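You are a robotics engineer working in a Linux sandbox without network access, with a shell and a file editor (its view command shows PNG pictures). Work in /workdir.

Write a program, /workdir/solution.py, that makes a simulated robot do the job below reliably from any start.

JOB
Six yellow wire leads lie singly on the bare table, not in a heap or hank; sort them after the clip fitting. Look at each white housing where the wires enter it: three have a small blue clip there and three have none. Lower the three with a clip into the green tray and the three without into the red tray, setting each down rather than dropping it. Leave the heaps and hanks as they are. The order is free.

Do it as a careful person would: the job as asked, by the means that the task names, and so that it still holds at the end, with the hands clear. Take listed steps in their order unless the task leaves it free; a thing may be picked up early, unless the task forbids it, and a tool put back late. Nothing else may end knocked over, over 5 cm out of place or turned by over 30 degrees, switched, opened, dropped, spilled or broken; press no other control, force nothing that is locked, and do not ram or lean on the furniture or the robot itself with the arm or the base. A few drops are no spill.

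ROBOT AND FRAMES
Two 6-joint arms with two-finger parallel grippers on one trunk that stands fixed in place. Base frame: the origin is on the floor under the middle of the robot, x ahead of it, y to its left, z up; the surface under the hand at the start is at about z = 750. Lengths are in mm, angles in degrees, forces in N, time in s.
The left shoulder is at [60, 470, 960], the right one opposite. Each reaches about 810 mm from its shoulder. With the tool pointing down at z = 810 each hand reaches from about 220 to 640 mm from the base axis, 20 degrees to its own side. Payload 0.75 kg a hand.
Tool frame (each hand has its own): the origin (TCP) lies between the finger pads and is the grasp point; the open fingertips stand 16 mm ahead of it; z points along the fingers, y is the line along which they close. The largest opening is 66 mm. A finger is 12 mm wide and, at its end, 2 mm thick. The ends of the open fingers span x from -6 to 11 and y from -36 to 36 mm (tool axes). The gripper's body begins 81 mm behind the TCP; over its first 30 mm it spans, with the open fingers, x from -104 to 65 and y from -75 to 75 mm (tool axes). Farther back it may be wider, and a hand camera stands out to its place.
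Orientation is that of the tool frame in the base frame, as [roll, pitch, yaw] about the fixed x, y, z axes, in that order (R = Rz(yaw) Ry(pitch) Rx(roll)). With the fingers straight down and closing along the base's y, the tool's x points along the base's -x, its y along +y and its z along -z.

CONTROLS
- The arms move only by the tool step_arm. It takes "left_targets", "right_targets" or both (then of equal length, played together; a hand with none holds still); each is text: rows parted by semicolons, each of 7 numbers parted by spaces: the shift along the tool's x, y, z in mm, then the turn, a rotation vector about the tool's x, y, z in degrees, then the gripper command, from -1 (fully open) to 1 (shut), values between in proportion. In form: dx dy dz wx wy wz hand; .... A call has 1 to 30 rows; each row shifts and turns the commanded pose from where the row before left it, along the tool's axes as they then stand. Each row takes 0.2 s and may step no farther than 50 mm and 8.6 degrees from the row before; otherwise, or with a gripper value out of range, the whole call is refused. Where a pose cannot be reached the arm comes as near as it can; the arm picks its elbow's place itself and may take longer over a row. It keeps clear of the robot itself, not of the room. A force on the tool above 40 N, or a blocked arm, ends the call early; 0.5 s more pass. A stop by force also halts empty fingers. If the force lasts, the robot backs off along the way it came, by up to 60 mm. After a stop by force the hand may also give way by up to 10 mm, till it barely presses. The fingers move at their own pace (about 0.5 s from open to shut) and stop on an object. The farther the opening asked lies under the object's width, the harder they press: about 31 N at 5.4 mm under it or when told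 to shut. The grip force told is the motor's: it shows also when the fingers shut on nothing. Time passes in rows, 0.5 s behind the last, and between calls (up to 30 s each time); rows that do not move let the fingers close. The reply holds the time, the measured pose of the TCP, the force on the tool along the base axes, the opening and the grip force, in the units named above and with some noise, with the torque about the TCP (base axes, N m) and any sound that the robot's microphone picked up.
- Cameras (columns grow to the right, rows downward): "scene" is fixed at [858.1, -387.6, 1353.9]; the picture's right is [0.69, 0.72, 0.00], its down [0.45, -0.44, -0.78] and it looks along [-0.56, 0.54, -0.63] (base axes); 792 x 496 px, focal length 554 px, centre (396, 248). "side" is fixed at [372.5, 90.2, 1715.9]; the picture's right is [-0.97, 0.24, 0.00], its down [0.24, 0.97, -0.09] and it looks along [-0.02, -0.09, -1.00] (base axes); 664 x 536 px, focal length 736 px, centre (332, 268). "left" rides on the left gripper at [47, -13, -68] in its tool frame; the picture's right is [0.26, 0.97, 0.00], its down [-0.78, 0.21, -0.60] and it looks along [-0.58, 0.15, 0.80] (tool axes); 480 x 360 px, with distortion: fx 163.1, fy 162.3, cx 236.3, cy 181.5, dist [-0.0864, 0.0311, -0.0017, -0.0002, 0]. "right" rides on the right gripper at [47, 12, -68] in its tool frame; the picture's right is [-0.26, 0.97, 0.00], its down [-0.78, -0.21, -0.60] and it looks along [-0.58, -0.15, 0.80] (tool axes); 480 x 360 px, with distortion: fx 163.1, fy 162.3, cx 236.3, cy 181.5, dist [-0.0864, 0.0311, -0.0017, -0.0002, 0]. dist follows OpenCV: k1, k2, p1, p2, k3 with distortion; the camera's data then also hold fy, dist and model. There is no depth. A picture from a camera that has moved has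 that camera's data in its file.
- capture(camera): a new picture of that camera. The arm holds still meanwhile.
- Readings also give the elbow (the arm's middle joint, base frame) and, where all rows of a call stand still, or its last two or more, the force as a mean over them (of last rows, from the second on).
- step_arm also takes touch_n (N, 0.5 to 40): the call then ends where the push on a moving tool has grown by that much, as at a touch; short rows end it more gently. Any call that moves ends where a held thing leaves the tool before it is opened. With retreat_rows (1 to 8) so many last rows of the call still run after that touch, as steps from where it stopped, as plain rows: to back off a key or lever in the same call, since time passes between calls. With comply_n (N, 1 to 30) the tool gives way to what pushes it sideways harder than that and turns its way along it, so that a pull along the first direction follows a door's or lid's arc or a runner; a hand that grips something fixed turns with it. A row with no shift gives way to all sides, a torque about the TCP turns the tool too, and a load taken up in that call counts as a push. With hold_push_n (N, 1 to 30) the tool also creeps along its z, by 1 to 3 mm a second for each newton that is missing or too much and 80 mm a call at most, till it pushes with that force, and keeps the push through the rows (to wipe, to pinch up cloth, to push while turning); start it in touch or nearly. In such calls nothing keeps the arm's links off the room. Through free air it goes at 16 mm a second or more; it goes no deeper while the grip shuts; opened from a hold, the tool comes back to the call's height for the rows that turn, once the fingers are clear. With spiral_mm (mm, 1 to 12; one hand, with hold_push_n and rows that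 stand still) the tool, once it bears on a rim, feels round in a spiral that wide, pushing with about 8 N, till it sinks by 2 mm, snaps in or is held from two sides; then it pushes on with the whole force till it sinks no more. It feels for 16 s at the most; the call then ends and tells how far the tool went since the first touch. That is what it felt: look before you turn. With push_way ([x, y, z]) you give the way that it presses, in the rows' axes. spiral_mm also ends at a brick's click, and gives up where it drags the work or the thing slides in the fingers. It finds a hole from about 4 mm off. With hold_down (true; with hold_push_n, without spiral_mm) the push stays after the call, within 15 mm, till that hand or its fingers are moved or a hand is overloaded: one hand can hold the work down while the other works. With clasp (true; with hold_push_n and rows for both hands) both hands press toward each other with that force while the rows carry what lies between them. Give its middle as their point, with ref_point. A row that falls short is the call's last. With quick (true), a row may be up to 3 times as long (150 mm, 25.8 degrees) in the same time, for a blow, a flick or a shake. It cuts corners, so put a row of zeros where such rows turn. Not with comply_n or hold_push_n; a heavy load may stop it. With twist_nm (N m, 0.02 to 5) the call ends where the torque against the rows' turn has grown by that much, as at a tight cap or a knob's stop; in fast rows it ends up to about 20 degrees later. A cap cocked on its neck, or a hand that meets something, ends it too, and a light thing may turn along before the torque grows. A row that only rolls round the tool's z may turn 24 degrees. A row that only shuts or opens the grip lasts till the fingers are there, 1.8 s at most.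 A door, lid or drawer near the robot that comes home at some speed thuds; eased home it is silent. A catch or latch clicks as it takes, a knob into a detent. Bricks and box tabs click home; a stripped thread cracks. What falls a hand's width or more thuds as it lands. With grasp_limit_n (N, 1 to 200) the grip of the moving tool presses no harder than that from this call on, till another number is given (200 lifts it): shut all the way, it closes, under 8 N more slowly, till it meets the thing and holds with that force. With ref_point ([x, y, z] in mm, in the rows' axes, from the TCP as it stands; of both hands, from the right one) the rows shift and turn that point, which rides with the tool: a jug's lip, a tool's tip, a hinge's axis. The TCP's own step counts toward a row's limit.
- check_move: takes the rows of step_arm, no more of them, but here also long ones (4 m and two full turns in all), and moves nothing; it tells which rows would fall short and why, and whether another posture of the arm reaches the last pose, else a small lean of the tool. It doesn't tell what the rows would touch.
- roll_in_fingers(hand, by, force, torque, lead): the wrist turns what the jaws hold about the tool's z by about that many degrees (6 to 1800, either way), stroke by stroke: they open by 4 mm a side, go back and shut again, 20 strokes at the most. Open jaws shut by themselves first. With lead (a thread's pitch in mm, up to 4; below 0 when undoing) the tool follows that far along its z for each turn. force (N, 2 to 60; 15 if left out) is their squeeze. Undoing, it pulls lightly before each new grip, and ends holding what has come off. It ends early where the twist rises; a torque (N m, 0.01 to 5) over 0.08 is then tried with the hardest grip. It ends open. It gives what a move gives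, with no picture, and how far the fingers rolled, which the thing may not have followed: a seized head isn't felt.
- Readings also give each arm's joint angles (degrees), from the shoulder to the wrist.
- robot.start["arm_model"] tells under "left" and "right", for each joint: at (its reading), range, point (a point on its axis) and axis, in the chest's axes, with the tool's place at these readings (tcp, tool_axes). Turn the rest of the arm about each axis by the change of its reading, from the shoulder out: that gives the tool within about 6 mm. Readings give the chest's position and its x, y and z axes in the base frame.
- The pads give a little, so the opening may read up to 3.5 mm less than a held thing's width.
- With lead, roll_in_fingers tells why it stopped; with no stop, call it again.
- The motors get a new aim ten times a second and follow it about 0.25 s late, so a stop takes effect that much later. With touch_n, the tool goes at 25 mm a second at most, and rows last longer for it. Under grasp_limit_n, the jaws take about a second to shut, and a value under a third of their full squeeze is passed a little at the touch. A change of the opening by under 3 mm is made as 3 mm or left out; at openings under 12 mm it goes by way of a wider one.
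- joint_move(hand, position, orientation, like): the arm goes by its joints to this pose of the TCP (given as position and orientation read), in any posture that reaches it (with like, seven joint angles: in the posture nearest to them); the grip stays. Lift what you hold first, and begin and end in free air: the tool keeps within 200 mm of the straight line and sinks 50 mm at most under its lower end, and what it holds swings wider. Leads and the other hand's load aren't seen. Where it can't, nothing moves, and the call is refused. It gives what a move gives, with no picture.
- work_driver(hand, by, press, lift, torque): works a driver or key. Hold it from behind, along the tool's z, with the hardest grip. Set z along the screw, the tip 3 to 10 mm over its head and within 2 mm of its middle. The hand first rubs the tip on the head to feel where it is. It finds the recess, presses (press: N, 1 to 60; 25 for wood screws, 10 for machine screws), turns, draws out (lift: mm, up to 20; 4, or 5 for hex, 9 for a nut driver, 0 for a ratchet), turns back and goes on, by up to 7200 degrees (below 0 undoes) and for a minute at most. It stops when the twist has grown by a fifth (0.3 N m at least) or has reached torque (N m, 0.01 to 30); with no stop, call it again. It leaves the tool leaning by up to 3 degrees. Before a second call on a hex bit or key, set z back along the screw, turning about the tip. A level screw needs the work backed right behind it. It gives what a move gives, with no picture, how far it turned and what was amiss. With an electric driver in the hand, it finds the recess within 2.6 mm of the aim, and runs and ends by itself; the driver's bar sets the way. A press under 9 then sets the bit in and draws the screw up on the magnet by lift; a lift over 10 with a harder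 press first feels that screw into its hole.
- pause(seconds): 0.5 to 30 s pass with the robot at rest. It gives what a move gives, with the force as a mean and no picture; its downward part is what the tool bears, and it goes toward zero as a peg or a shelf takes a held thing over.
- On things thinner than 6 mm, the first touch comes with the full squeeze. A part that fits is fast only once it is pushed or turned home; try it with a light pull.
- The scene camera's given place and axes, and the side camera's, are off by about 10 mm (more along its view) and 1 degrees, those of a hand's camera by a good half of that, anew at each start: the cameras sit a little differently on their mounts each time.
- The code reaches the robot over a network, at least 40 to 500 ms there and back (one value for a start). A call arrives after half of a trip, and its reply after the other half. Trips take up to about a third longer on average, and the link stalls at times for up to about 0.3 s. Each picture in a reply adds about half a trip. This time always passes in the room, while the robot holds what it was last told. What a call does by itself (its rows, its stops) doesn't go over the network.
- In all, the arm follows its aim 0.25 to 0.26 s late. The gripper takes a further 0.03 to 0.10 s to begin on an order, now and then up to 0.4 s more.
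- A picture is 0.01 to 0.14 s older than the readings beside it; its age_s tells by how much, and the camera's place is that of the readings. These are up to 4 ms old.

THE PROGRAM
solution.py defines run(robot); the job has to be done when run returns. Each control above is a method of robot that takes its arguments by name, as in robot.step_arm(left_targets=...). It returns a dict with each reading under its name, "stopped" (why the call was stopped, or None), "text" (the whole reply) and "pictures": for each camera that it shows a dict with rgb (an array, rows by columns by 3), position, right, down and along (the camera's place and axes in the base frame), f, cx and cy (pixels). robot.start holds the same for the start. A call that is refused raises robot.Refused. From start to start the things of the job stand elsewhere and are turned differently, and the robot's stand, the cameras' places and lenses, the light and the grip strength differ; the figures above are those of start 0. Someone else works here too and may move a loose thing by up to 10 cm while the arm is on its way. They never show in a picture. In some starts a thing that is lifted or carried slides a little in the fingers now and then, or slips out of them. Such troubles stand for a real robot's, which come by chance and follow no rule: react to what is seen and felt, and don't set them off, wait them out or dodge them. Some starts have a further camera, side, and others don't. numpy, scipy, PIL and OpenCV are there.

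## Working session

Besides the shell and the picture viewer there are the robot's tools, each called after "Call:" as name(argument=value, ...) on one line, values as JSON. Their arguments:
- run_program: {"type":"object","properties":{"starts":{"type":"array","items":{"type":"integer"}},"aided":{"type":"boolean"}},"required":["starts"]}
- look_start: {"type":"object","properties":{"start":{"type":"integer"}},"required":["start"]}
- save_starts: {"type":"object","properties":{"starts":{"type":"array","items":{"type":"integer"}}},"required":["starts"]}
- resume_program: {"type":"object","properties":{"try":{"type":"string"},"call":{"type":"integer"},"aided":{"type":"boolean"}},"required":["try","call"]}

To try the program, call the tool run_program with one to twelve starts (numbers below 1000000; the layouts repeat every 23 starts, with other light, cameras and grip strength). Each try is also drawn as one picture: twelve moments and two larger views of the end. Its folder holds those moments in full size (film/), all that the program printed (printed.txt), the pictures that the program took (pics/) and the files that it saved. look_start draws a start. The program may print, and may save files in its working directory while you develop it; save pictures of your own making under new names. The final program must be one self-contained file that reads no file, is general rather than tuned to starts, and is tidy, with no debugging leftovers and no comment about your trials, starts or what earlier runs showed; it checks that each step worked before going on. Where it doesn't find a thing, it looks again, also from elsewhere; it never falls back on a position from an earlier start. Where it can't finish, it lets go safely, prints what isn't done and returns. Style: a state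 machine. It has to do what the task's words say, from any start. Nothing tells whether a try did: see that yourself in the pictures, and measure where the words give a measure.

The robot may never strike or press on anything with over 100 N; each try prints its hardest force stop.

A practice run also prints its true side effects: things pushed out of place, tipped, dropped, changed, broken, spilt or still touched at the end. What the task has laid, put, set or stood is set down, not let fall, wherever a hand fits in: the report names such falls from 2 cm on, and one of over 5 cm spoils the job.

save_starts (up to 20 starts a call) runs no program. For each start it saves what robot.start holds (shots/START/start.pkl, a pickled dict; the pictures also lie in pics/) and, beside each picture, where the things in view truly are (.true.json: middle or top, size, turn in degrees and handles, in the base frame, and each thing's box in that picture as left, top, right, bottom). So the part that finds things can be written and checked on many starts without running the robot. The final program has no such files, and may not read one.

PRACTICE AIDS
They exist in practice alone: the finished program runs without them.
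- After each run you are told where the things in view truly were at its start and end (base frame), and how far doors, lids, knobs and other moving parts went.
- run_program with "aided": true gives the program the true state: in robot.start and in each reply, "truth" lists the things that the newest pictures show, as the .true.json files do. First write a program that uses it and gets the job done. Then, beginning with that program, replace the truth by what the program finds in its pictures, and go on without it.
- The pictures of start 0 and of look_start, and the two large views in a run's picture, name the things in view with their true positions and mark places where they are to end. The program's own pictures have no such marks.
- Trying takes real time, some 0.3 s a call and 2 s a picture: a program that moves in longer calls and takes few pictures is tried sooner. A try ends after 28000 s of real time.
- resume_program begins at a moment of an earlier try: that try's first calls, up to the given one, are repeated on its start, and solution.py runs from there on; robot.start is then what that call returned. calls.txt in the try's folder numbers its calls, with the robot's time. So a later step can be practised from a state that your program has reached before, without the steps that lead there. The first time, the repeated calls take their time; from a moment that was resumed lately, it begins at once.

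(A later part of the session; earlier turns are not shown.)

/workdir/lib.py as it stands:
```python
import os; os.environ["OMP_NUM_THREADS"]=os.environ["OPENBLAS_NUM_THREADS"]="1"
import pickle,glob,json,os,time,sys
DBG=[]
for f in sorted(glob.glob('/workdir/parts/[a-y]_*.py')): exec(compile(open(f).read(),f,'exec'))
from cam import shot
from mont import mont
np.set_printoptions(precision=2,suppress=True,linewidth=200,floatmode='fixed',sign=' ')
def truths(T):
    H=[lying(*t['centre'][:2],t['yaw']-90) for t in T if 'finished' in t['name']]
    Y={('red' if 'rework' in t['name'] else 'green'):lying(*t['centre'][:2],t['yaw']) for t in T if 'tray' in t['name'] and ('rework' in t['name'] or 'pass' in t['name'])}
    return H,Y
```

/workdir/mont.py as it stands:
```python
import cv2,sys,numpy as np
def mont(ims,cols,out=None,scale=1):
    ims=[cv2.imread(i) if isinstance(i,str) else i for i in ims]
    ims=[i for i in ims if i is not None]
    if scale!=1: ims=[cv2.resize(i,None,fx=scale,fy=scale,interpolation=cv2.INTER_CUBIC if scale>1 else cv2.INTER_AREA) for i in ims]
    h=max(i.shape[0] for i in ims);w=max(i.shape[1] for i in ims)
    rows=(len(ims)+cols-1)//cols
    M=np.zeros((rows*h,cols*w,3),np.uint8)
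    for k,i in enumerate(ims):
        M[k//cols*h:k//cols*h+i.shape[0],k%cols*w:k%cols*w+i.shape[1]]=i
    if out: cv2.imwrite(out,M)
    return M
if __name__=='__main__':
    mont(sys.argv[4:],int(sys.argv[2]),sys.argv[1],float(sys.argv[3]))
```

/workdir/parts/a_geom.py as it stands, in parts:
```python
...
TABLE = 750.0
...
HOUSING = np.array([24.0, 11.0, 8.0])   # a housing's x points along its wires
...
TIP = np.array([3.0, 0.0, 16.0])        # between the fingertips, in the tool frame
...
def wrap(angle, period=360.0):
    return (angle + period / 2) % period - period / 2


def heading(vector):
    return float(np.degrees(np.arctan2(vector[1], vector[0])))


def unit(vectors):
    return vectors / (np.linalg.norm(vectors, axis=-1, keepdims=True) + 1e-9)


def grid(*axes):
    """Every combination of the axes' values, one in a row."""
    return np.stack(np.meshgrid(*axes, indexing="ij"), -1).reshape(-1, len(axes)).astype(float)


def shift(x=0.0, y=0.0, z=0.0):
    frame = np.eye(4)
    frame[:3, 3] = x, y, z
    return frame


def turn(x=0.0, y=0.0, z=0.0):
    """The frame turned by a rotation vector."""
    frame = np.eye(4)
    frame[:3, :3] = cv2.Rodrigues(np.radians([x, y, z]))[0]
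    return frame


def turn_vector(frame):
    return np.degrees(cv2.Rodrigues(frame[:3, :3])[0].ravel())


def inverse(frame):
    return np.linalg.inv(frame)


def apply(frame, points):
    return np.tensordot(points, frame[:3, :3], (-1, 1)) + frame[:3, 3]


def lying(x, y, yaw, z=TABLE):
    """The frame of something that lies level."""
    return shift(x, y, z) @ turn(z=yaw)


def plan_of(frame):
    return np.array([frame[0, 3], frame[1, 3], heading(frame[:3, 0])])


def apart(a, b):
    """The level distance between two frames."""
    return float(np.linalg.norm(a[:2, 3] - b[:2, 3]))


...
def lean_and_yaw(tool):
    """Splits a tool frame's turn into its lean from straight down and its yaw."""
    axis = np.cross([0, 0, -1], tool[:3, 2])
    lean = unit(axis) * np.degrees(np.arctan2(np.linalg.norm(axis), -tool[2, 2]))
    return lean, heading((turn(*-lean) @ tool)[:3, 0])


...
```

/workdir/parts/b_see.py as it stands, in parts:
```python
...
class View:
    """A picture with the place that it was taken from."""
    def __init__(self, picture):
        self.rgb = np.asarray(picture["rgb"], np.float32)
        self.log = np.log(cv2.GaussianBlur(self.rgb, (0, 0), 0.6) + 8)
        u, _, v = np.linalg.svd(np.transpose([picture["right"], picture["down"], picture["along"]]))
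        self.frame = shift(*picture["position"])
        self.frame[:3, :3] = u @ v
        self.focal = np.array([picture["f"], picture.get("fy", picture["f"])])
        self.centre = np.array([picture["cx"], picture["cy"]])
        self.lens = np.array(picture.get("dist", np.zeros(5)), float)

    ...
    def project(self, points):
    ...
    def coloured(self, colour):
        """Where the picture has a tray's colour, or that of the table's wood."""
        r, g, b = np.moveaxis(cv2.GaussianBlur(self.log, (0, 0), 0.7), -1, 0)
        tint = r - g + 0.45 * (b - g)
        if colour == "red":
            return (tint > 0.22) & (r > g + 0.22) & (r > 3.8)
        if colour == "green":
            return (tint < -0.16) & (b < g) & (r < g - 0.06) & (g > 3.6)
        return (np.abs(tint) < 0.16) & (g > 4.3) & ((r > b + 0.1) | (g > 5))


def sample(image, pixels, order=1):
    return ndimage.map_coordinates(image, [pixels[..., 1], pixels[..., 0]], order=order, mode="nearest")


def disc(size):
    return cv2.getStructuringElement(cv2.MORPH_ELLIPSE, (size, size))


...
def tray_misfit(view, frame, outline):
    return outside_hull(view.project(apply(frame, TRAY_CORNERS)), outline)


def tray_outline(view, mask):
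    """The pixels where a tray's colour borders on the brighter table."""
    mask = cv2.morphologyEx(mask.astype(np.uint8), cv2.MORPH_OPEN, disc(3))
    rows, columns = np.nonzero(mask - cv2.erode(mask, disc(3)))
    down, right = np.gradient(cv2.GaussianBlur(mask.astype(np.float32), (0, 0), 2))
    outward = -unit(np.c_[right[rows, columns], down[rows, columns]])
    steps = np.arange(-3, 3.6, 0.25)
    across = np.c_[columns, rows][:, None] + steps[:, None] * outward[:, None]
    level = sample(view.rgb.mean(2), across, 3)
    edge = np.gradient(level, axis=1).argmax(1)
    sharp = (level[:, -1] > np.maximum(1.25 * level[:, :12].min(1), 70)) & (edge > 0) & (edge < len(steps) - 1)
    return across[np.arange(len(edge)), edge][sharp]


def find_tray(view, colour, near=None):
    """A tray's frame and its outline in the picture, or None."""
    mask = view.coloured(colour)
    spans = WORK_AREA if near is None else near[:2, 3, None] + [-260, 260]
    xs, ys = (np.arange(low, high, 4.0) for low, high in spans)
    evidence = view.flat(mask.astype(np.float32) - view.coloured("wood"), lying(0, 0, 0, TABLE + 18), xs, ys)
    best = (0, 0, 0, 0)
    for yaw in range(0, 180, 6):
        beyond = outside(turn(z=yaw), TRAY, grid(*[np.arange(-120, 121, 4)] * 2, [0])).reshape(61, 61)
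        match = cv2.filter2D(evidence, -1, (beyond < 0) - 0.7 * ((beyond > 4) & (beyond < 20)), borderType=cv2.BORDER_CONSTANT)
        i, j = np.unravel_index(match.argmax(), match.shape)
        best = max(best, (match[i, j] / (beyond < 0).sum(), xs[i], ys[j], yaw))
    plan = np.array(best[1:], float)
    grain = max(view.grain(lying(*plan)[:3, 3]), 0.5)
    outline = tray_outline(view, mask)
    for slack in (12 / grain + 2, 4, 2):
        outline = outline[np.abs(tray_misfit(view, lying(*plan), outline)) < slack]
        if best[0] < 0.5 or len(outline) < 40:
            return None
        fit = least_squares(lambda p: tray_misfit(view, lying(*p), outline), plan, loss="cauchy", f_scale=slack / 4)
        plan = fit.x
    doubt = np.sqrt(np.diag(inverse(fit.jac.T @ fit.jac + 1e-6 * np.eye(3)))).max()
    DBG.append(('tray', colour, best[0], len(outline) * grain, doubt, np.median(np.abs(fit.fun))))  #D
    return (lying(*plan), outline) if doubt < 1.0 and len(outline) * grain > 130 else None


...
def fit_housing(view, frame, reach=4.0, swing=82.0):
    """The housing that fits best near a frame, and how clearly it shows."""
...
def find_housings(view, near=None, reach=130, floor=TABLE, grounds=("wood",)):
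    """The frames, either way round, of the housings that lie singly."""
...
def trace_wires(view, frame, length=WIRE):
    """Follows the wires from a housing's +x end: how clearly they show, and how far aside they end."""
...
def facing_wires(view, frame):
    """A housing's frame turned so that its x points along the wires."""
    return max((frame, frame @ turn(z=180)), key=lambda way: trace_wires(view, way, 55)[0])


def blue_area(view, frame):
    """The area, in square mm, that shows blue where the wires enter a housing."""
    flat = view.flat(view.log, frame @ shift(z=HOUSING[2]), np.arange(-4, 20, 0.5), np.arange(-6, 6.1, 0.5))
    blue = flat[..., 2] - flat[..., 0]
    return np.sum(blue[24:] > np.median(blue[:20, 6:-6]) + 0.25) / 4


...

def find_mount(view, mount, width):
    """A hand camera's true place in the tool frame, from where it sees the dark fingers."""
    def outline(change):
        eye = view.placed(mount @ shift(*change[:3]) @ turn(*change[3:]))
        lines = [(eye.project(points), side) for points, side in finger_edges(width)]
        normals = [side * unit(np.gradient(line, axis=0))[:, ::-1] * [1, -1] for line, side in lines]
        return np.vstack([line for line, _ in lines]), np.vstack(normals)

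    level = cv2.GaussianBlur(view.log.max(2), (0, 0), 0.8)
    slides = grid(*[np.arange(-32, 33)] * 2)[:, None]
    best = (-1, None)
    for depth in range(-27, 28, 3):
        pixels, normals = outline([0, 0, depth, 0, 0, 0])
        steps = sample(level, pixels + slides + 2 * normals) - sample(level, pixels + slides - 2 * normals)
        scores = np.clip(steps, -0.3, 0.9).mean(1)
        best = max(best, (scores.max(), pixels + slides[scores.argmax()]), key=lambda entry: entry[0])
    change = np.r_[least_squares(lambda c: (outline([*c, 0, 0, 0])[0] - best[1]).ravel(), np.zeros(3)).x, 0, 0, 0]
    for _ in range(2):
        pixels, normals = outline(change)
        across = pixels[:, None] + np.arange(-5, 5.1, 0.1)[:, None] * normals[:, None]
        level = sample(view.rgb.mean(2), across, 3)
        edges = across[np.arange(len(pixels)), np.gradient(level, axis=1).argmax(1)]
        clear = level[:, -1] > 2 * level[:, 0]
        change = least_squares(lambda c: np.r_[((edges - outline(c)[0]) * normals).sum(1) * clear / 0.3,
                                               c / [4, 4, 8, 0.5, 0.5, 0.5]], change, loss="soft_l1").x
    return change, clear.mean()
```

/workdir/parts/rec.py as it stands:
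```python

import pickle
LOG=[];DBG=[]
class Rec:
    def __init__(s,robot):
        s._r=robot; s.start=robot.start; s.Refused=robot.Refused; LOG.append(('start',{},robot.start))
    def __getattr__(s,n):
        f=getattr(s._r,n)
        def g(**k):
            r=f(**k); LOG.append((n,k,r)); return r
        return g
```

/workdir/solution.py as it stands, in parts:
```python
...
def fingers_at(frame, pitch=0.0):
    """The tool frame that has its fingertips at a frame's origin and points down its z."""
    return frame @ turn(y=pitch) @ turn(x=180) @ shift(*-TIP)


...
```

View /workdir/v/m.png

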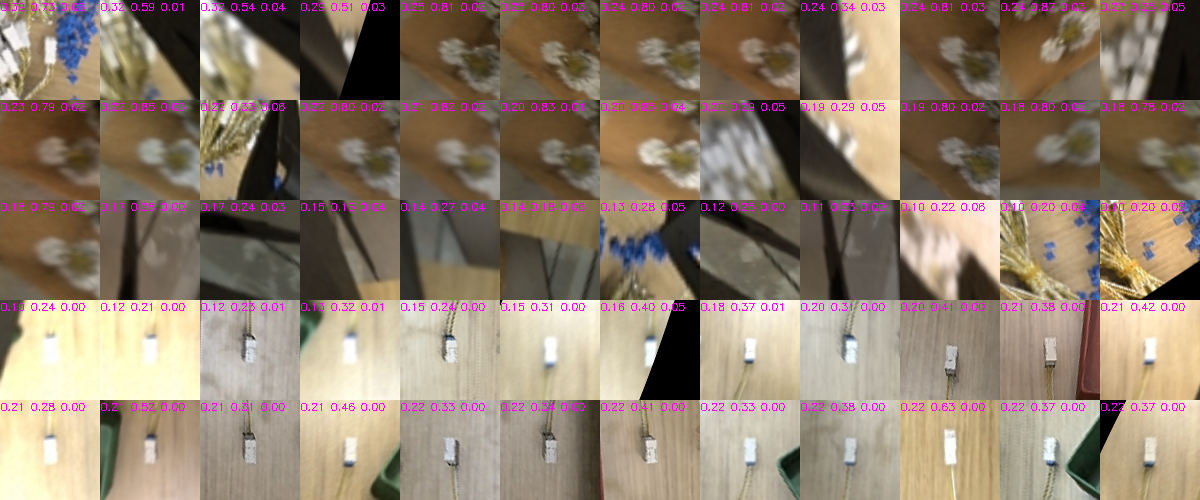

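```bash
cd /workdir && sed -i 's/^WORK_AREA = .*/WORK_AREA = ((130, 720), (-400, 400))   # the part of the table that the hands serve/' parts/a_geom.py && python3 - <<'E'
s=open('parts/b_see.py').read()
s=s.replace("    return change, clear.mean()\n","    return mount @ shift(*change[:3]) @ turn(*change[3:]), clear.mean()\n").replace("from where it sees the dark fingers.","from where it sees the dark fingers,\n    and the share of their edges that shows.")
open('parts/b_see.py','w').write(s)
E
cat > parts/c_arm.py <<'E'

# -------------------------------------------------------------------- arms

class Blocked(Exception):
    """A move was out of reach or was stopped."""


class Arm:
    """One arm with its gripper and hand camera. Its poses are true ones: the readings, corrected by `zero`."""

    JOINTS = [0, 1, 3, 4, 5, 6]
    OPEN = 66.0

    def __init__(self, robot, side):
        self.robot, self.side = robot, side
        self.sign = 1 if side == "left" else -1
        model = robot.start["arm_model"][side]
        chest = framed(robot.start["chest position"], robot.start["chest axes"])
        self.home = np.array(model["at"])[self.JOINTS]
        self.range = np.array(model["range"])[self.JOINTS]
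        self.points = apply(chest, model["point"])[self.JOINTS]
        self.axes = unit(np.array(model["axis"])[self.JOINTS] @ chest[:3, :3].T)
        self.home_tool = chest @ framed(model["tcp"], model["tool_axes"])
        self.shoulder, elbow, wrist = self.points[[1, 2, 4]]
        self.wrist = apply(inverse(self.home_tool), wrist)
        self.stretch = 0.972 * (np.linalg.norm(elbow - self.shoulder) + np.linalg.norm(wrist - elbow))
        self.zero = np.zeros(6)
        self.lag = np.outer([-1, 1], [0.1, 1.2, 0.5, 0.1, 0.2, 0.15])
        self.read(robot.start)
        self.command = self.joints
        self.opening = self.OPEN
        self.told_mount = inverse(self.tool) @ View(robot.start["pictures"][side]).frame
        self.mount = self.told_mount
        self.calibrated = False

    def read(self, reply):
        self.joints = np.array(reply[self.side + "_joint angles"], float)[self.JOINTS]
        self.width = reply[self.side + "_grip_width"]

    @property
    def tool(self):
        return self.forward(self.joints + self.zero)

    @property
    def tip(self):
        return apply(self.tool, TIP)

    def chain(self, joints):
        """The tool frame at some joint angles, and how it changes with each of them."""
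        frame, axes, points = np.eye(4), [], []
        for axis, point, angle in zip(self.axes, self.points, joints - self.home):
            axes.append(frame[:3, :3] @ axis)
            points.append(frame[:3, :3] @ point + frame[:3, 3])
            step = turn(*axis * angle)
            step[:3, 3] = point - step[:3, :3] @ point
            frame = frame @ step
        tool = frame @ self.home_tool
        return tool, np.c_[np.radians(np.cross(axes, tool[:3, 3] - points)), axes].T

    def forward(self, joints):
        return self.chain(joints)[0]

    def bearing_and_twist(self, tool):
        """The way from the shoulder to the wrist, and the hand's turn from its middle position."""
        bearing = heading(apply(tool, self.wrist) - self.shoulder)
        return bearing, wrap(lean_and_yaw(tool)[1] - bearing - 180)

    def solve(self, tool, seed=None):
        """The joint angles for a tool frame, or None."""
        bearing, twist = self.bearing_and_twist(tool)
        joints = np.array([-self.sign * bearing, 40, 70, 0, 70, self.sign * twist] if seed is None else seed)
        for _ in range(30):
            now, change = self.chain(joints)
            miss = np.r_[tool[:3, 3] - now[:3, 3], turn_vector(tool @ inverse(now))]
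            if np.abs(miss).max() < 0.01:
                return joints
            step = np.linalg.solve(change.T @ change + 1e-4 * np.eye(6), change.T @ miss)
            joints = joints + step * min(1, 20 / np.abs(step).max())
        return None

    def reaches(self, tool, spare=5.0):
        if np.linalg.norm(apply(tool, self.wrist) - self.shoulder) > self.stretch - spare:
            return False
        joints = self.solve(tool)
        return joints is not None and bool(np.all(np.abs(joints - self.zero - self.range.mean(1)) < np.ptp(self.range, axis=1) / 2 - 3))

    def leaned(self, tool, pivot):
        """A tool frame leaned about a point towards the shoulder, just enough to be in reach."""
        x, y = unit(pivot[:2] - self.shoulder[:2])
        for lean in range(0, 46, 2):
            frame = shift(*pivot) @ turn(y * lean, -x * lean) @ shift(*-pivot) @ tool
            if self.reaches(frame):
                return frame
        raise Blocked("out of reach")

    def look(self):
        """A new picture of the hand's camera, at its true place."""
        view = View(self.robot.capture(camera=self.side)["pictures"][self.side])
        view.joints = self.solve(view.frame @ inverse(self.told_mount), self.joints)
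        return self.corrected(view, self.zero)

    def corrected(self, view, zero):
        return view.placed(self.forward(view.joints + zero) @ self.mount)

E
cat > parts/d_cal.py <<'E'

def fit_zero(arm, views, trays, housings):
    """The joints' offsets with which all views agree best on the things they show, and the misfit in pixels.

    A tray is a list of (view number, frame, outline), a housing one of (view number, frame, pixel).
    """
    def misfit(values):
        placed = [arm.corrected(view, values[:6]) for view in views]
        plans = values[6:].reshape(-1, 3)
        errors = [np.zeros(0)]
        for plan, sightings in zip(plans, trays):
            errors += [tray_misfit(placed[n], lying(*plan), outline[::len(outline) // 30]) for n, _, outline in sightings]
        for plan, sightings in zip(plans[len(trays):], housings):
            top = np.r_[plan[:2], TABLE + HOUSING[2]]
            errors += [np.tile(placed[n].project(top) - pixel, 4) for n, _, pixel in sightings]
        return np.concatenate(errors)

    values = np.concatenate([arm.zero] + [plan_of(sightings[-1][1]) for sightings in trays + housings])
    for scale in (3, 0.6):
        values = least_squares(lambda v: np.r_[misfit(v), v[:6] / [0.2, 1, 1, 4, 4, 4]], values,
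                               loss="cauchy", f_scale=scale, max_nfev=25).x
    return values[:6], np.abs(misfit(values))


def calibrate(arm, views, trays):
    """Finds the camera's mount and the joints' offsets from several views; tells whether these agree."""
    arm.mount, clearness = find_mount(max(views, key=lambda view: finger_backdrop(view, arm)), arm.told_mount, arm.OPEN)
    outlines = []
    for colour, near in trays.items():
        found = [find_tray(arm.corrected(view, arm.zero), colour, near) for view in views]
        outlines.append([(n, *tray) for n, tray in enumerate(found) if tray is not None])
    outlines = [sightings for sightings in outlines if sightings]
    if max(map(len, outlines), default=0) < 3:
        return False
    zero, _ = fit_zero(arm, views, outlines, [])
    DBG.append(('zero1', zero))  #D
    housings = []
    for n, view in enumerate(arm.corrected(view, zero) for view in views):
        for frame in find_housings(view, view.frame, 250):
            same = [sightings for sightings in housings if apart(sightings[0][1], frame) < 20]
            if not same:
                housings.append([])
            (same or housings)[-1].append((n, frame, view.project(apply(frame, [0, 0, HOUSING[2]]))))
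    zero, misfit = fit_zero(arm, views, outlines, [sightings for sightings in housings if len(sightings) > 1])
    DBG.append(('zero2', zero, np.percentile(misfit, [50, 90, 97]), [len(s) for s in outlines], [len(s) for s in housings], clearness))  #D
    arm.zero = zero
    return clearness > 0.6 and np.percentile(misfit, 90) < 1.2


def finger_backdrop(view, arm):
    """How bright the picture is beside the darker of the two fingertips."""
    beside = view.placed(arm.told_mount).project(grid([22], [-45, -20, 20, 45], [16]))
    return sample(view.log[..., 1], beside).min()

E
python3 - <<'E'
s=open('/workdir/parts/a_geom.py').read()
s=s.replace('''def turn_vector(''','''def framed(origin, axes):
    """The frame with this origin and, as nearly as can be, these axes."""
    u, _, v = np.linalg.svd(np.transpose(axes))
    frame = shift(*origin)
    frame[:3, :3] = u @ v
    return frame


def turn_vector(''')
open('/workdir/parts/a_geom.py','w').write(s)
s=open('/workdir/parts/b_see.py').read()
a=s.index("        u, _, v = np.linalg.svd"); b=s.index("        self.focal")
s=s[:a]+'''        self.frame = framed(picture["position"], [picture["right"], picture["down"], picture["along"]])\n'''+s[b:]
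open('/workdir/parts/b_see.py','w').write(s)
E
cat > t3.py <<'E'
from lib import *
class R: pass
OUT={}
for s in (1,4,5,16,21,8):
    L,_=pickle.load(open(f'runs/008_start{s}/log.pkl','rb')); rb=R(); rb.start=L[0][2]
    for side in('right','left'):
        a=Arm(rb,side); V=[]; creep=[]
        for n,k,r in L[1:]:
            if n=='step_arm': a.read(r)
            if n=='capture' and k['camera']==side:
                rb.capture=lambda camera:r; v=a.look(); v.T=truths(r['truth']); V.append(v); creep.append(v.joints-a.joints)
        DBG.clear(); t0=time.time(); ok=calibrate(a,V[:4],truths(rb.start['truth'])[1])
        print(s,side,ok,'%.1fs'%(time.time()-t0),'creep',abs(np.array(creep)).max(0))
        for d in DBG:
            if d[0][:4]=='zero': print('   ',*d[1:])
        V=[a.corrected(v,a.zero) for v in V]; OUT[s,side]=V; E=[]
        for v in V[4:]:
            tip=a.forward(v.joints+a.zero); h=min(v.T[0],key=lambda h:apart(h,tip)); F=find_housings(v,h,20)
            if not F: E.append('none'); continue
            f=facing_wires(v,F[0]); E.append('%4.1f %4.1f %4.1f b%2d w%.2f/%d'%(*(plan_of(f)-plan_of(h)),blue_area(v,f),*trace_wires(v,f)))
        print('     look ',' | '.join(E[0::2])); print('     hover',' | '.join(E[1::2]))
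E
python3 t3.py
```

```text
1 right False 9.4s creep [ 0.22  0.51  0.85  0.26  0.48  0.23]
    [  0.00  -2.47   3.80  -1.02  -2.13 -12.21]
    [ -0.00  -1.99   2.58  -1.09  -1.39 -13.24] [ 0.41  2.43  3.49] [3, 4] [3, 4, 2, 4, 1] 0.6956521739130435
     look  none | none | none
     hover none | none | none
1 left True 4.8s creep [ 0.22  0.32  0.61  0.18  0.45  0.55]
    [ 0.00  0.83 -1.30  0.41 -5.31 -0.16]
    [ 0.00 -0.39 -0.42  0.45 -4.87  1.22] [ 0.14  0.60  0.84] [3] [4, 1, 1, 4, 1, 3, 1] 0.9130434782608695
     look  none | none | none
     hover none | none | none
4 right True 5.0s creep [ 0.25  0.23  0.31  0.13  0.26  0.30]
    [-0.00 -0.12 -0.30 -0.48 -0.62 -6.61]
    [-0.00 -0.41 -0.20  0.16  0.18 -5.75] [ 0.15  0.84  1.26] [3] [3, 3, 4, 2, 4, 1] 0.7608695652173914
     look   0.7  2.5  0.5 b 0 w0.24/8 |  0.5  2.2  3.5 b 0 w0.20/8 |  0.2  1.8  0.5 b 0 w0.17/-18
     hover  2.0  2.2  3.5 b 0 w0.05/8 |  1.7  1.8  0.5 b 0 w0.06/6 |  1.7  1.6  3.5 b 0 w0.07/6
4 left True 6.5s creep [ 0.24  0.22  0.41  0.13  0.19  0.26]
    [-0.00 -0.34 -0.36 -0.83  0.74 -6.34]
    [-0.00 -0.14 -0.12 -1.61  0.78 -2.14] [ 0.26  0.69  1.13] [3] [3, 1, 4, 2, 1] 0.9130434782608695
     look   2.0  3.7  0.5 b 9 w0.13/-28 |  2.2  2.8  0.5 b12 w0.13/22 |  2.0  1.8  3.5 b 8 w0.17/-6
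     hover none |  2.5  1.7  3.5 b25 w0.04/10 | none
5 right False 9.0s creep [ 0.12  0.74  1.17  0.22  0.60  0.31]
    [ -0.00  -0.87  -0.50   1.83  -0.62 -11.71]
    [ -0.00  -1.99   2.17   0.93  -1.89 -11.20] [ 0.20  0.93  4.26] [1, 3] [2, 4, 1, 4, 1] 0.5869565217391305
     look  -10.0 -1.0 11.0 b 0 w0.18/6 | -12.2 -4.5 11.0 b 0 w0.18/12 | -11.9 -6.8  8.0 b 0 w0.16/-16
     hover none | none | none
5 left True 7.1s creep [ 0.22  0.30  0.57  0.14  0.20  0.18]
    [ 0.00  0.22 -0.13 -1.01  0.54  3.26]
    [-0.00 -0.13 -0.18 -0.23 -0.70  4.32] [ 0.25  0.83  1.22] [3, 1] [4, 1, 4, 3] 1.0
     look  none |  4.3  5.7 -0.5 b 0 w0.14/20 | none
     hover none | none | none
16 right True 9.2s creep [ 0.31  0.22  0.27  0.24  0.33  0.30]
    [-0.00  0.02  0.05 -1.52 -1.06  1.19]
    [-0.00  0.18 -0.37 -1.29 -0.81  0.40] [ 0.21  0.84  1.95] [2, 3] [4, 4, 3, 2, 2, 1] 1.0
     look   6.3  0.3 -0.5 b 0 w0.25/4 |  5.5  1.0 -0.5 b 0 w0.23/14 |  5.2  1.8 -2.4 b 0 w0.19/-16
     hover  5.2 -0.8 -0.5 b 0 w0.07/-12 | none |  5.0  0.4 -0.5 b 0 w0.07/-16
16 left True 4.7s creep [ 0.23  0.39  0.76  0.15  0.46  0.30]
    [ 0.00 -1.28 -0.17  2.01 -0.79 -4.81]
    [ 0.00 -0.97  0.07  0.95 -1.13 -0.43] [ 0.26  0.74  1.63] [3] [4, 1, 4, 3, 1] 0.9347826086956522
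     look   5.2 -5.7 -0.5 b17 w0.16/-34 |  5.0 -5.9 -0.5 b13 w0.18/10 |  4.3 -6.5 -0.5 b10 w0.24/-6
     hover  4.5 -3.5 -0.5 b30 w0.09/-36 |  4.3 -3.7 -0.5 b29 w0.09/-8 | none
21 right False 9.6s creep [ 0.15  0.68  1.13  0.23  0.50  0.22]
    [ -0.00   4.21  -8.09   0.29   6.29 -14.84]
    [-0.00 -2.54  2.73  0.51 -0.29 -7.87] [ 0.39  3.73  4.83] [2, 4] [4, 4, 2, 2, 1, 2] 0.717391304347826
     look  -5.5 -0.5  3.5 b 0 w0.21/8 | -6.2 -4.2  3.5 b 0 w0.18/18 | -6.2 -6.2  3.5 b 0 w0.16/-24
     hover -4.2 -0.3  5.0 b 0 w0.05/-12 | none | none
21 left False 1.8s creep [ 0.26  0.23  0.48  0.27  0.27  0.45]
     look  -5.0 -1.7  3.5 b 8 w0.15/-34 | -5.6 -0.7  0.5 b 7 w0.14/20 | -5.3  0.2  3.5 b 5 w0.22/-6
     hover none | -0.3  2.0  3.5 b24 w0.07/-8 | none
8 right True 5.0s creep [ 0.17  0.22  0.44  0.16  0.25  0.14]
    [ 0.00 -1.12  1.01  0.72 -2.04  2.79]
    [ 0.00 -0.67  0.20  0.78 -1.47  2.36] [ 0.24  0.67  0.92] [2, 3] [4, 4, 2, 2, 1, 1] 0.8260869565217391
     look   6.2  2.0  0.5 b 0 w0.22/6 |  6.2  0.8  0.5 b 0 w0.19/16 |  6.2  0.6  0.5 b 0 w0.17/-20
     hover  6.2  2.5  0.5 b 0 w0.05/-12 | none | none
8 left False 1.8s creep [ 0.27  0.48  1.05  0.23  0.72  0.44]
     look   2.8  4.5  3.5 b11 w0.12/-26 |  3.3  4.3  3.5 b10 w0.12/22 | none
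     hover none | none | none
```

```bash
cd /workdir && cat > t4.py <<'E'
from lib import *
class R: pass
ims=[]
for s,side in ((1,'right'),(1,'left'),(21,'right'),(21,'left'),(8,'left')):
    L,_=pickle.load(open(f'runs/008_start{s}/log.pkl','rb')); rb=R(); rb.start=L[0][2]
    a=Arm(rb,side); V=[]
    for n,k,r in L[1:]:
        if n=='step_arm': a.read(r)
        if n=='capture' and k['camera']==side:
            rb.capture=lambda camera:r; v=a.look(); v.T=truths(r['truth']); V.append(v)
    c='red' if side=='right' else 'green'
    for v in V[:5]:
        DBG.clear(); r=find_tray(v,c,V[0].T[1][c]); im=v.rgb.astype(np.uint8)[:220,:,::-1].copy()
        print(s,side,plan_of(v.T[1][c]) if c in v.T[1] else None,np.array(DBG[0][2:]) if DBG else None)
        if r is not None:
            for p in r[1]: cv2.circle(im,tuple(np.rint(p).astype(int)),0,(255,0,255))
        ims.append(im[:,:400])
mont(ims,5,'v/m.png')
E
python3 t4.py
```

```text
1 right [475.00 -72.00  83.00] [   1.18  267.59    0.83    0.18]
1 right [475.00 -72.00  83.00] [   1.41  283.57    0.47    0.54]
1 right [475.00 -72.00  83.00] [    1.33   423.40  1000.00     0.00]
1 right [475.00 -72.00  83.00] [   0.98  156.02    0.29    0.22]
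1 right [475.00 -72.00  83.00] [   1.27  217.12    0.42    0.16]
1 left [ 518.00  126.00   34.00] [   1.36  342.88    0.54    0.45]
1 left [ 518.00  126.00   34.00] [   1.35  216.21    0.65    0.12]
1 left [ 518.00  126.00   34.00] [   1.26  220.92    0.27    0.22]
1 left [ 518.00  126.00   34.00] [  0.53  61.39   0.33   0.25]
1 left [ 518.00  126.00   34.00] [   1.10  134.59    0.31    0.47]
21 right [553.00 -27.00 -90.00] [   1.09  299.53    0.54    0.23]
21 right [553.00 -27.00 -90.00] [   1.31  270.36    0.48    0.18]
21 right [553.00 -27.00 -90.00] [   1.26  268.12    0.32    0.13]
21 right [553.00 -27.00 -90.00] [   0.86  160.41    0.33    0.24]
21 right [553.00 -27.00 -90.00] [   0.98  201.73    0.48    0.15]
21 left [ 568.00  209.00 -152.00] [    1.38   193.40  1000.00     0.00]
21 left [ 568.00  209.00 -152.00] [   1.26  214.43    0.51    0.11]
21 left [ 568.00  209.00 -152.00] [   1.23  222.11    0.19    0.15]
21 left [ 568.00  209.00 -152.00] [  0.60  55.03   0.31   0.50]
21 left [ 568.00  209.00 -152.00] [   0.86  111.39    0.43    0.67]
8 left [524.00 136.00 -81.00] [   1.05  187.71    1.35    0.16]
8 left [524.00 136.00 -81.00] [   1.29  247.43    0.50    0.20]
8 left [524.00 136.00 -81.00] [   0.89  231.74    0.46    0.30]
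8 left [524.00 136.00 -81.00] [    0.54    65.89  1000.00     0.00]
8 left [524.00 136.00 -81.00] [   0.92  157.52    0.39    0.59]
```

View /workdir/v/m.png

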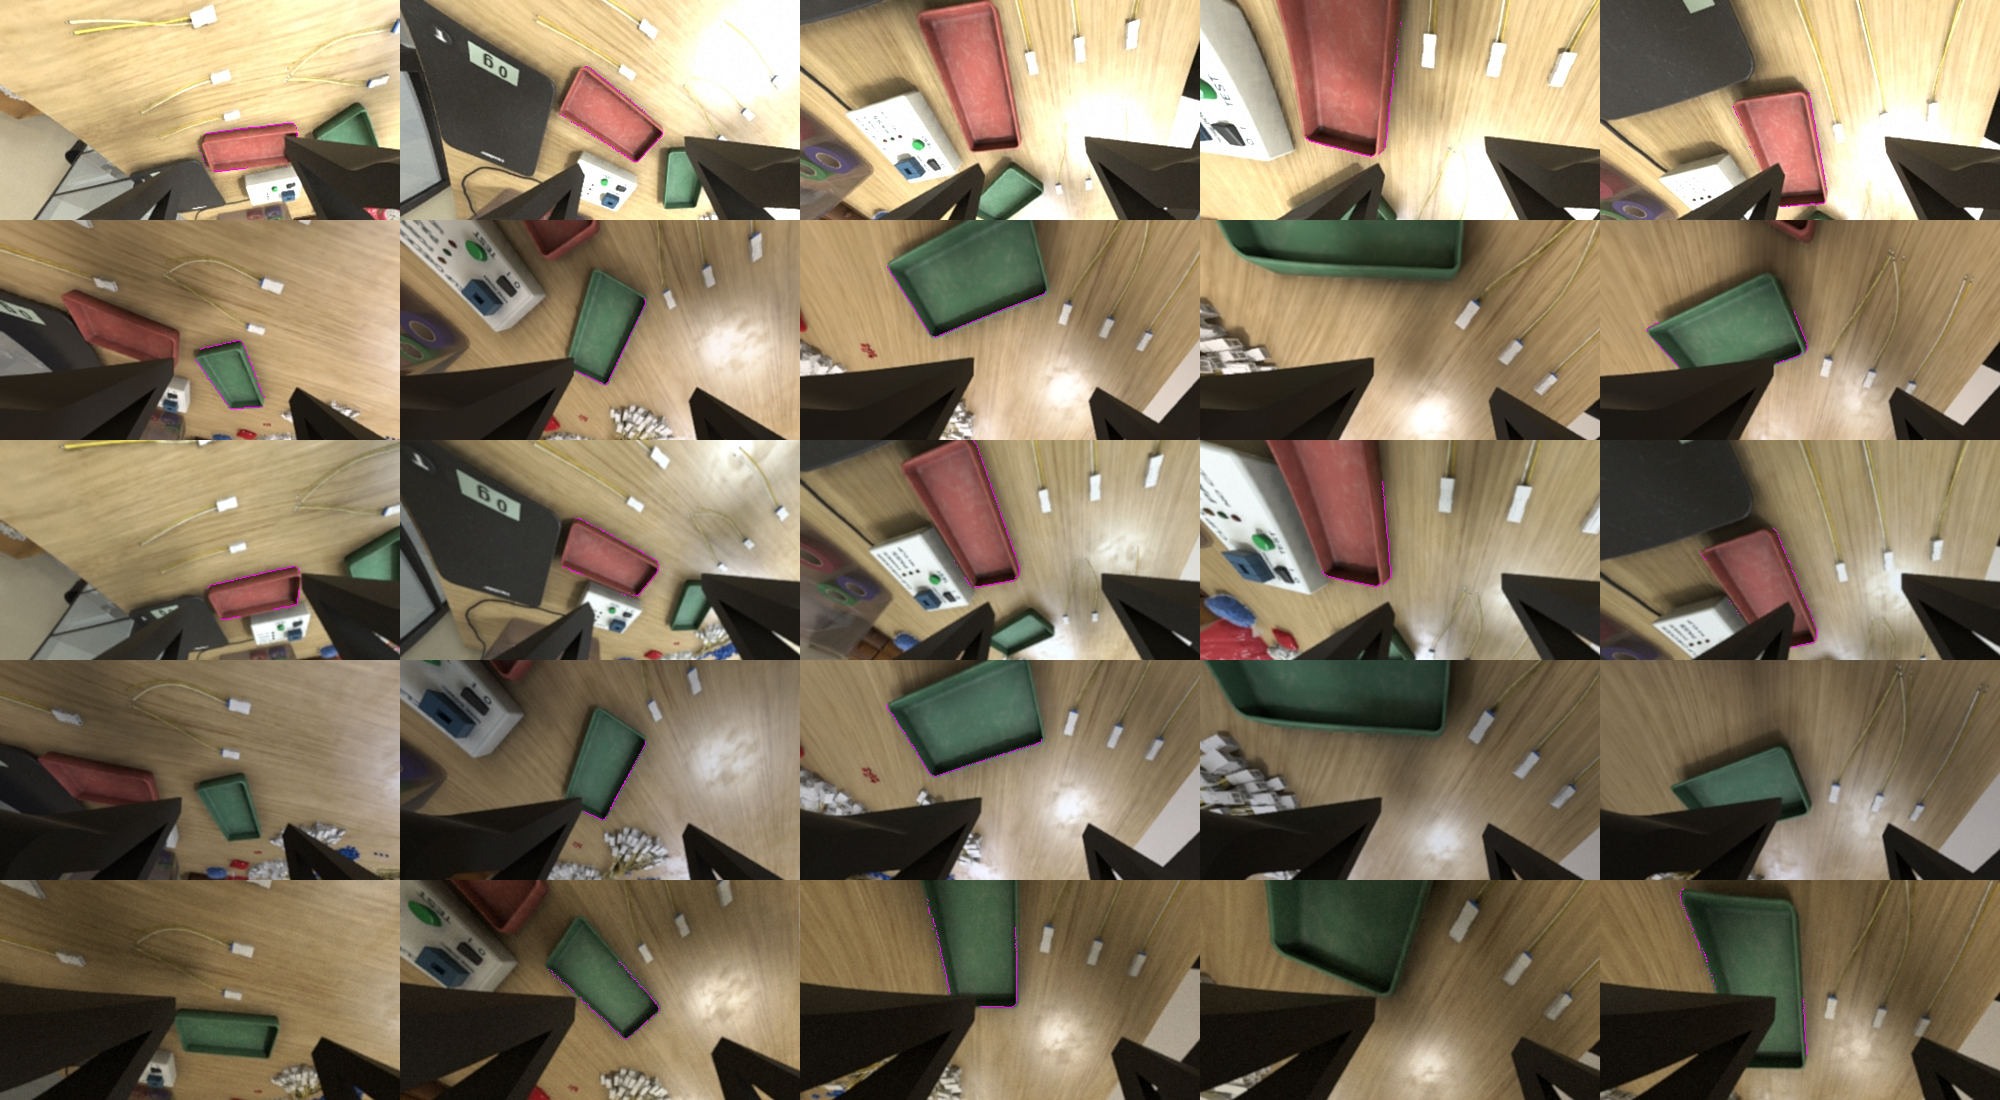

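```bash
cd /workdir && python3 - <<'E'
s=open('parts/b_see.py').read()
a=s.index("    level = sample(view.rgb.mean(2), across, 3)\n    edge ="); b=s.index("def find_tray")
s=s[:a]+'''    colours = np.stack([sample(view.rgb[..., channel], across, 3) for channel in range(3)], -1)
    inner, outer = colours[:, 2:8].mean(1), colours[:, -4:].mean(1)
    edge = np.gradient(np.einsum("nsc,nc->ns", colours, outer - inner), axis=1).argmax(1)
    sharp = (outer.sum(1) > np.maximum(inner.sum(1), 190)) & (edge > 0) & (edge < len(steps) - 1)
    return across[np.arange(len(edge)), edge][sharp & (sample(mask, across[:, -1], 0) == 0)]


'''+s[b:]
s=s.replace('''    mask = cv2.morphologyEx(mask.astype(np.uint8), cv2.MORPH_OPEN, disc(3))
''','''    mask = cv2.morphologyEx(ndimage.binary_fill_holes(mask).astype(np.uint8), cv2.MORPH_OPEN, disc(3))
''')
a=s.index("    for slack in (12 / grain"); b=s.index("    doubt =")
s=s[:a]+'''    for slack, scale in ((20 / grain + 3, 3), (8 / grain + 3, 0.7)):
        close = outline[np.abs(tray_misfit(view, lying(*plan), outline)) < slack]
        if best[0] < 0.5 or len(close) < 40:
            return None
        fit = least_squares(lambda p: tray_misfit(view, lying(*p), close), plan, loss="cauchy", f_scale=scale)
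        plan = fit.x
    outline = close
'''+s[b:]
s=s.replace('''    doubt = np.sqrt(np.diag(inverse(fit.jac.T @ fit.jac + 1e-6 * np.eye(3)))).max()
''','''    slopes = np.array([tray_misfit(view, lying(*plan + step), close) - fit.fun for step in np.eye(3)])
    doubt = 1 / (np.linalg.svd(slopes, compute_uv=False).min() + 1e-6)
''')
s=s.replace("def find_mount(view, mount, width):","def find_mount(views, mount, width):").replace("eye = view.placed(mount @","eye = views[0].placed(mount @")
s=s.replace("    level = cv2.GaussianBlur(view.log.max(2), (0, 0), 0.8)\n","    brightest = np.max([view.rgb.mean(2) for view in views], axis=0)\n    level = cv2.GaussianBlur(np.log(brightest + 10), (0, 0), 1)\n")
s=s.replace("level = sample(view.rgb.mean(2), across, 3)","level = sample(brightest, across, 3)").replace("level[:, -1] > 2 * level[:, 0]","level[:, -1] > 1.6 * level[:, 0]")
s=s.replace("(g > 4.3) & ((r > b + 0.1)","(g > 4.2) & ((r > b + 0.1)")
open('parts/b_see.py','w').write(s)
s=open('parts/d_cal.py').read()
s=s[:s.index("def finger_backdrop")].replace("max(views, key=lambda view: finger_backdrop(view, arm))","views")
open('parts/d_cal.py','w').write(s.rstrip()+"\n\n")
s=open('t3.py').read()
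s=s.replace("F=find_housings(v,h,20)","F=find_housings(v,h,25) if len(E)%2==0 else [fit_housing(v,fit_housing(v,f,6,10)[0],2,4)[0]]").replace("if not F: E.append('none'); continue","if not F: E.append('none'); f=h; continue").replace(",'creep',abs(np.array(creep)).max(0))",",'mount',(inverse(a.told_mount)@a.mount)[:3,3],turn_vector(inverse(a.told_mount)@a.mount))")
open('t3.py','w').write(s)
E
python3 t3.py
```

```text
1 right True 8.8s mount [ 1.89  2.07 -4.23] [ 0.04  0.12 -0.07]
    [ 0.00 -0.90  0.90 -0.25 -1.21 -2.63]
    [ 0.00 -0.64  0.49 -0.05 -0.92 -2.59] [ 0.27  0.99  2.30] [2, 4] [3, 4, 2, 4, 2] 1.0
     look  none | none | none
     hover  2.0  1.6  2.8 b 0 w0.06/20 |  2.3  1.8  0.7 b 0 w0.07/6 |  2.3  1.2  1.8 b 0 w0.06/-10
1 left True 6.6s mount [ 0.40 -3.36  7.45] [-0.28  0.09 -0.02]
    [ 0.00 -0.21 -0.53  1.86 -5.25 -5.19]
    [-0.00 -0.51 -0.16  0.53 -4.83  0.64] [ 0.15  0.52  1.65] [3, 1] [1, 4, 1, 4, 3] 1.0
     look  20.0 -3.5  0.5 b 8 w0.16/-32 | 19.7 -3.7  0.5 b10 w0.17/14 | 19.5 -4.5  0.5 b 4 w0.24/-4
     hover 20.0 -2.1  2.0 b27 w0.09/-38 | 19.7 -3.0  1.7 b26 w0.09/6 | 20.0 -3.2  1.6 b26 w0.10/-20
4 right True 10.1s mount [ 5.16 -0.59  3.11] [ 0.00 -0.13 -0.31]
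    [-0.00 -0.62 -0.14  0.28 -0.16 -6.20]
    [-0.00 -0.38 -0.51  0.25  0.33 -5.78] [ 0.21  0.83  1.65] [1, 4] [3, 3, 4, 2, 4, 1] 1.0
     look   2.0  4.0  0.5 b 0 w0.24/8 |  1.7  3.7  3.5 b 0 w0.20/8 |  1.0  3.8 -0.5 b 0 w0.18/-14
     hover  2.9  3.6  1.6 b 0 w0.05/-12 |  2.6  3.6  1.8 b 0 w0.06/20 |  2.2  3.3  1.0 b 0 w0.07/-30
4 left True 9.4s mount [-4.69  5.09  5.38] [-0.41 -0.02  0.15]
    [ 0.00 -0.60 -0.30 -0.29  0.33 -9.53]
    [-0.00 -0.54  0.19 -1.31  0.10 -3.95] [ 0.30  1.10  2.74] [3, 1] [3, 1, 4, 2, 1] 1.0
     look   3.0  0.7 -2.4 b 9 w0.13/-24 |  3.0 -0.2  0.5 b12 w0.13/10 |  2.0 -1.4  0.5 b 7 w0.18/-6
     hover  2.2  2.0  0.4 b24 w0.04/-46 |  2.3  0.4  0.8 b24 w0.04/-14 |  2.0 -0.9 -0.7 b23 w0.06/-22
5 right True 10.9s mount [-3.87 -0.46 -6.59] [ 0.03 -0.36  0.25]
    [-0.00 -0.45  0.28 -0.21 -2.74 -0.22]
    [ 0.00 -0.78  0.86 -0.36 -2.84 -0.17] [ 0.25  1.05  1.80] [3, 4] [2, 4, 4, 1, 1] 1.0
     look   8.3 -2.1 -0.5 b 0 w0.20/4 |  7.7 -3.2  0.5 b 0 w0.20/12 |  7.4 -3.5 -2.4 b 0 w0.18/-14
     hover  7.8 -2.0  1.6 b 0 w0.05/6 |  7.2 -2.5  1.1 b 0 w0.06/4 |  6.9 -3.5  1.2 b 0 w0.05/-34
5 left True 5.5s mount [-5.36  0.17  1.98] [-0.14 -0.22 -0.12]
    [ 0.00 -0.24 -1.15  1.65 -0.85 -0.90]
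    [ 0.00 -0.21 -0.53  0.28 -1.22  3.25] [ 0.24  1.15  1.35] [3, 1] [4, 1, 4, 1, 3] 1.0
     look  none |  7.3  0.0 -0.5 b 0 w0.15/14 | none
     hover  7.7  0.5 -0.5 b21 w0.07/-30 |  7.8  0.3 -0.1 b21 w0.07/-22 |  6.6 -1.5 11.8 b19 w0.06/-12
16 right True 9.2s mount [-2.38  0.19 -3.25] [-0.06 -0.01  0.27]
    [ 0.00 -0.18  0.27 -2.11 -1.23  1.00]
    [-0.00 -0.10 -0.03 -1.81 -1.03  0.82] [ 0.29  1.06  1.60] [3, 3] [4, 4, 3, 2, 2, 1] 1.0
     look   8.3 -2.0 -0.5 b 0 w0.25/0 |  7.5 -1.3 -2.4 b 0 w0.23/16 |  7.2 -0.2 -2.4 b 0 w0.19/-16
     hover  6.4 -2.0  0.1 b 0 w0.06/-16 |  6.2 -0.9 -1.1 b 0 w0.06/-2 |  6.0 -0.6 -0.8 b 0 w0.07/-16
16 left False 2.9s mount [ 1.86 -1.23 -1.70] [-0.35  0.72 -0.66]
     look   4.7  2.5 -0.5 b15 w0.16/-30 |  5.5  2.7 -0.5 b13 w0.16/12 |  6.2  2.5  0.5 b10 w0.23/-8
     hover  3.0  0.4 -1.1 b24 w0.07/-46 |  3.7  0.6 -1.2 b25 w0.07/-22 |  4.1  0.4 -1.0 b22 w0.08/-14
21 right True 3.9s mount [-6.23  1.80 -0.08] [-0.32 -0.31  0.34]
    [ 0.00 -0.30 -0.43  0.85  0.22 -1.26]
    [-0.00  0.53 -2.03  0.95  1.02 -2.34] [ 0.26  1.01  2.31] [3, 4] [4, 4, 1, 2, 1, 1] 0.9782608695652174
     look   3.8  7.5 -0.5 b 0 w0.23/10 |  4.7  8.0  0.5 b 0 w0.20/16 |  4.7  8.8  0.5 b 0 w0.18/-26
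     hover  3.8  6.5  1.4 b 0 w0.05/10 |  4.0  6.8  0.0 b 0 w0.06/6 |  4.7  7.1  2.0 b 0 w0.05/-14
21 left False 3.2s mount [ 2.45  0.02 -5.38] [-0.43 -0.05  0.04]
    [ 0.00 -0.67 -0.25 -2.18 -0.31 -1.27]
    [-0.00 -0.01 -0.75 -2.24 -1.05  0.48] [ 0.32  2.81  4.13] [4] [4, 4, 1, 2, 1] 1.0
     look  12.3  2.4  3.5 b 8 w0.15/-34 | 12.1  1.5  0.5 b 7 w0.15/18 | 12.3 -0.1  3.5 b 5 w0.23/-4
     hover 12.3  3.7  0.8 b28 w0.07/-46 | 11.6  2.3  1.6 b25 w0.08/-26 | 11.8  0.2  0.9 b24 w0.08/-26
8 right True 8.0s mount [-4.16 -0.36  1.07] [-0.35  0.07 -0.27]
    [ 0.00 -0.69  0.58  0.81 -1.97  2.98]
    [-0.00 -0.56  0.21  0.84 -1.58  2.71] [ 0.27  0.79  1.40] [4, 4] [4, 4, 3, 2, 1, 1] 1.0
     look   6.5  2.0  0.5 b 0 w0.22/2 |  6.2  0.7  0.5 b 0 w0.19/12 |  6.2  0.8  0.5 b 0 w0.17/-20
     hover  5.8  1.8  0.7 b 0 w0.05/-2 |  5.9  1.4  0.9 b 0 w0.05/14 |  5.7  0.8  1.3 b 0 w0.04/6
8 left False 8.5s mount [-5.05  2.82 23.79] [ 0.25  0.30 -0.44]
    [ -0.00   1.54  -5.63  10.18   1.71 -21.35]
    [ 0.00  0.57 -1.94  4.49 -0.09 -4.23] [ 0.34  2.97  4.08] [3] [4, 3, 2, 1] 1.0
     look  -4.5 -22.3  0.5 b11 w0.13/-30 | -5.2 -21.8 -0.5 b10 w0.13/16 | none
     hover -1.8 -18.7 -0.3 b22 w0.03/-38 | -2.0 -18.6 -0.0 b21 w0.02/-44 | -2.6 -12.0  1.5 b19 w0.04/-38
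```

```bash
cd /workdir && cat >> parts/c_arm.py <<'E'
    def viewpoint(self, target, distance, yaw, pitch=0.0, roll=0.0, below=12.0):
        """A tool frame from which the camera sees a point, `below` degrees off the tool's z towards the fingers."""
        spot = self.mount[:3, 3] * [1, 0, 1] + apply(turn(y=-below), [0, 0, distance])
        return self.leaned(shift(*target) @ turn(z=yaw) @ turn(y=pitch) @ turn(x=180 + roll) @ shift(*-spot), target)

    def path(self, start, goal, pace):
        """Tool frames that take the fingertips along a straight line and turn the hand the way it can go."""
        ends = [np.r_[apply(t, TIP), lean_and_yaw(t)[0], sum(self.bearing_and_twist(t)) + 180] for t in (start, goal)]
        way = ends[1] - ends[0]
        count = int(max(np.linalg.norm(way[:3]), 4 * np.linalg.norm(way[3:])) / pace) + 1
        for v in np.linspace(*ends, count + 1)[1:]:
            yield fingers_at(shift(*v[:3]) @ turn(*v[3:6]) @ turn(z=v[6]))

    def move(self, *goals, pace=30.0, rest=3):
        """Goes through some tool frames, each joint's command running ahead by what its friction holds it back."""
        joints, start = self.joints + self.zero, self.tool
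        ahead, run, commands = self.command - self.joints, np.zeros(6), []
        for goal in goals:
            for tool in self.path(start, goal, pace):
                new = self.solve(tool, joints)
                if new is None:
                    raise Blocked("out of reach")
                step, joints = new - joints, new
                run = np.clip(run + step, -1, 1)
                ahead = ahead + (np.where(step > 0, self.lag[1], self.lag[0]) - ahead) * np.minimum(np.abs(step) / 0.3, 1)
                commands.append(joints - self.zero + ahead)
            start = goal
        self.send(commands + commands[-1:] * rest)
        for way, ran in enumerate((run < -0.9, run > 0.9)):
            self.lag[way, ran] += 0.5 * np.clip(self.command - self.joints - self.lag[way], -0.6, 0.6)[ran]
        DBG.append(('move', self.side, goal, self.tool, run, self.command - self.joints, self.joints))  #D

    def send(self, commands):
        rows, reached, last = [], [self.command], self.forward(self.command)
        for command in commands:
            step = inverse(last) @ self.forward(command)
            parts = int(max(np.linalg.norm(step[:3, 3]) / 48, np.linalg.norm(turn_vector(step)) / 8.3)) + 1
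            for between in np.linspace(reached[-1], command, parts + 1)[1:]:
                tool = self.forward(between)
                step, last = inverse(last) @ tool, tool
                rows.append(" ".join("%.4f" % v for v in (*step[:3, 3], *turn_vector(step), 1 - 2 * self.opening / self.OPEN)))
                reached.append(between)
        for first in range(0, len(rows), 30):
            batch = rows[first:first + 30]
            reply = self.robot.step_arm(**{self.side + "_targets": ";".join(batch)})
            self.read(reply)
            self.command = reached[first + len(batch)]
            if reply["stopped"]:
                self.command = self.joints
                raise Blocked(reply["stopped"])

    def grip(self, opening):
        self.opening = opening
        self.send([self.command] * 2)

E
cat > parts/exp1.py <<'E'
def run(robot):
    try: exp(Rec(robot))
    finally: pickle.dump((LOG,DBG),open('log.pkl','wb'))
def exp(robot):
    A={s:Arm(robot,s) for s in ('right','left')}
    T=robot.start['truth']
    def park(a): a.opening=66; a.move(fingers_at(lying(300,a.sign*340,180,990)),pace=33)
    park(A['left'])
    for side in A:
        a=A[side]
        H=sorted([t['centre'] for t in T if 'finished' in t['name']],key=lambda c:-a.sign*c[1])[:3]; H=np.array(sorted(H))
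        tray=np.array([t['centre'] for t in T if ('rework' if side=='right' else 'pass') in t['name']][0])
        c=(tray+H.mean(0))/2; c[2]=750
        b=heading(c-a.shoulder)+180
        for tw,d,p in ((0,330,-15),(-60,300,0),(-100,230,0),(30,230,0),(90,300,0)):
            a.move(a.viewpoint(c,d,b+a.sign*tw,p),rest=0)
            for k in range(3): a.read(robot.pause(seconds=.5))
            a.look()
        a.move(a.viewpoint(H[0]+[0,-55,0],230,-90,0,below=10)); a.look()
        a.grip(24)
        for z in (800,775,765,755,750,745):
            a.move(fingers_at(lying(H[0][0],H[0][1]+40,-90,z)),pace=12,rest=0)
            for k in range(2): a.read(robot.pause(seconds=.5))
        a.move(fingers_at(lying(H[0][0],H[0][1]+40,-90,900)))
        park(a)
E
cat parts/rec.py parts/[a-d]_*.py parts/exp1.py > solution.py
```

```text
(no output)
```

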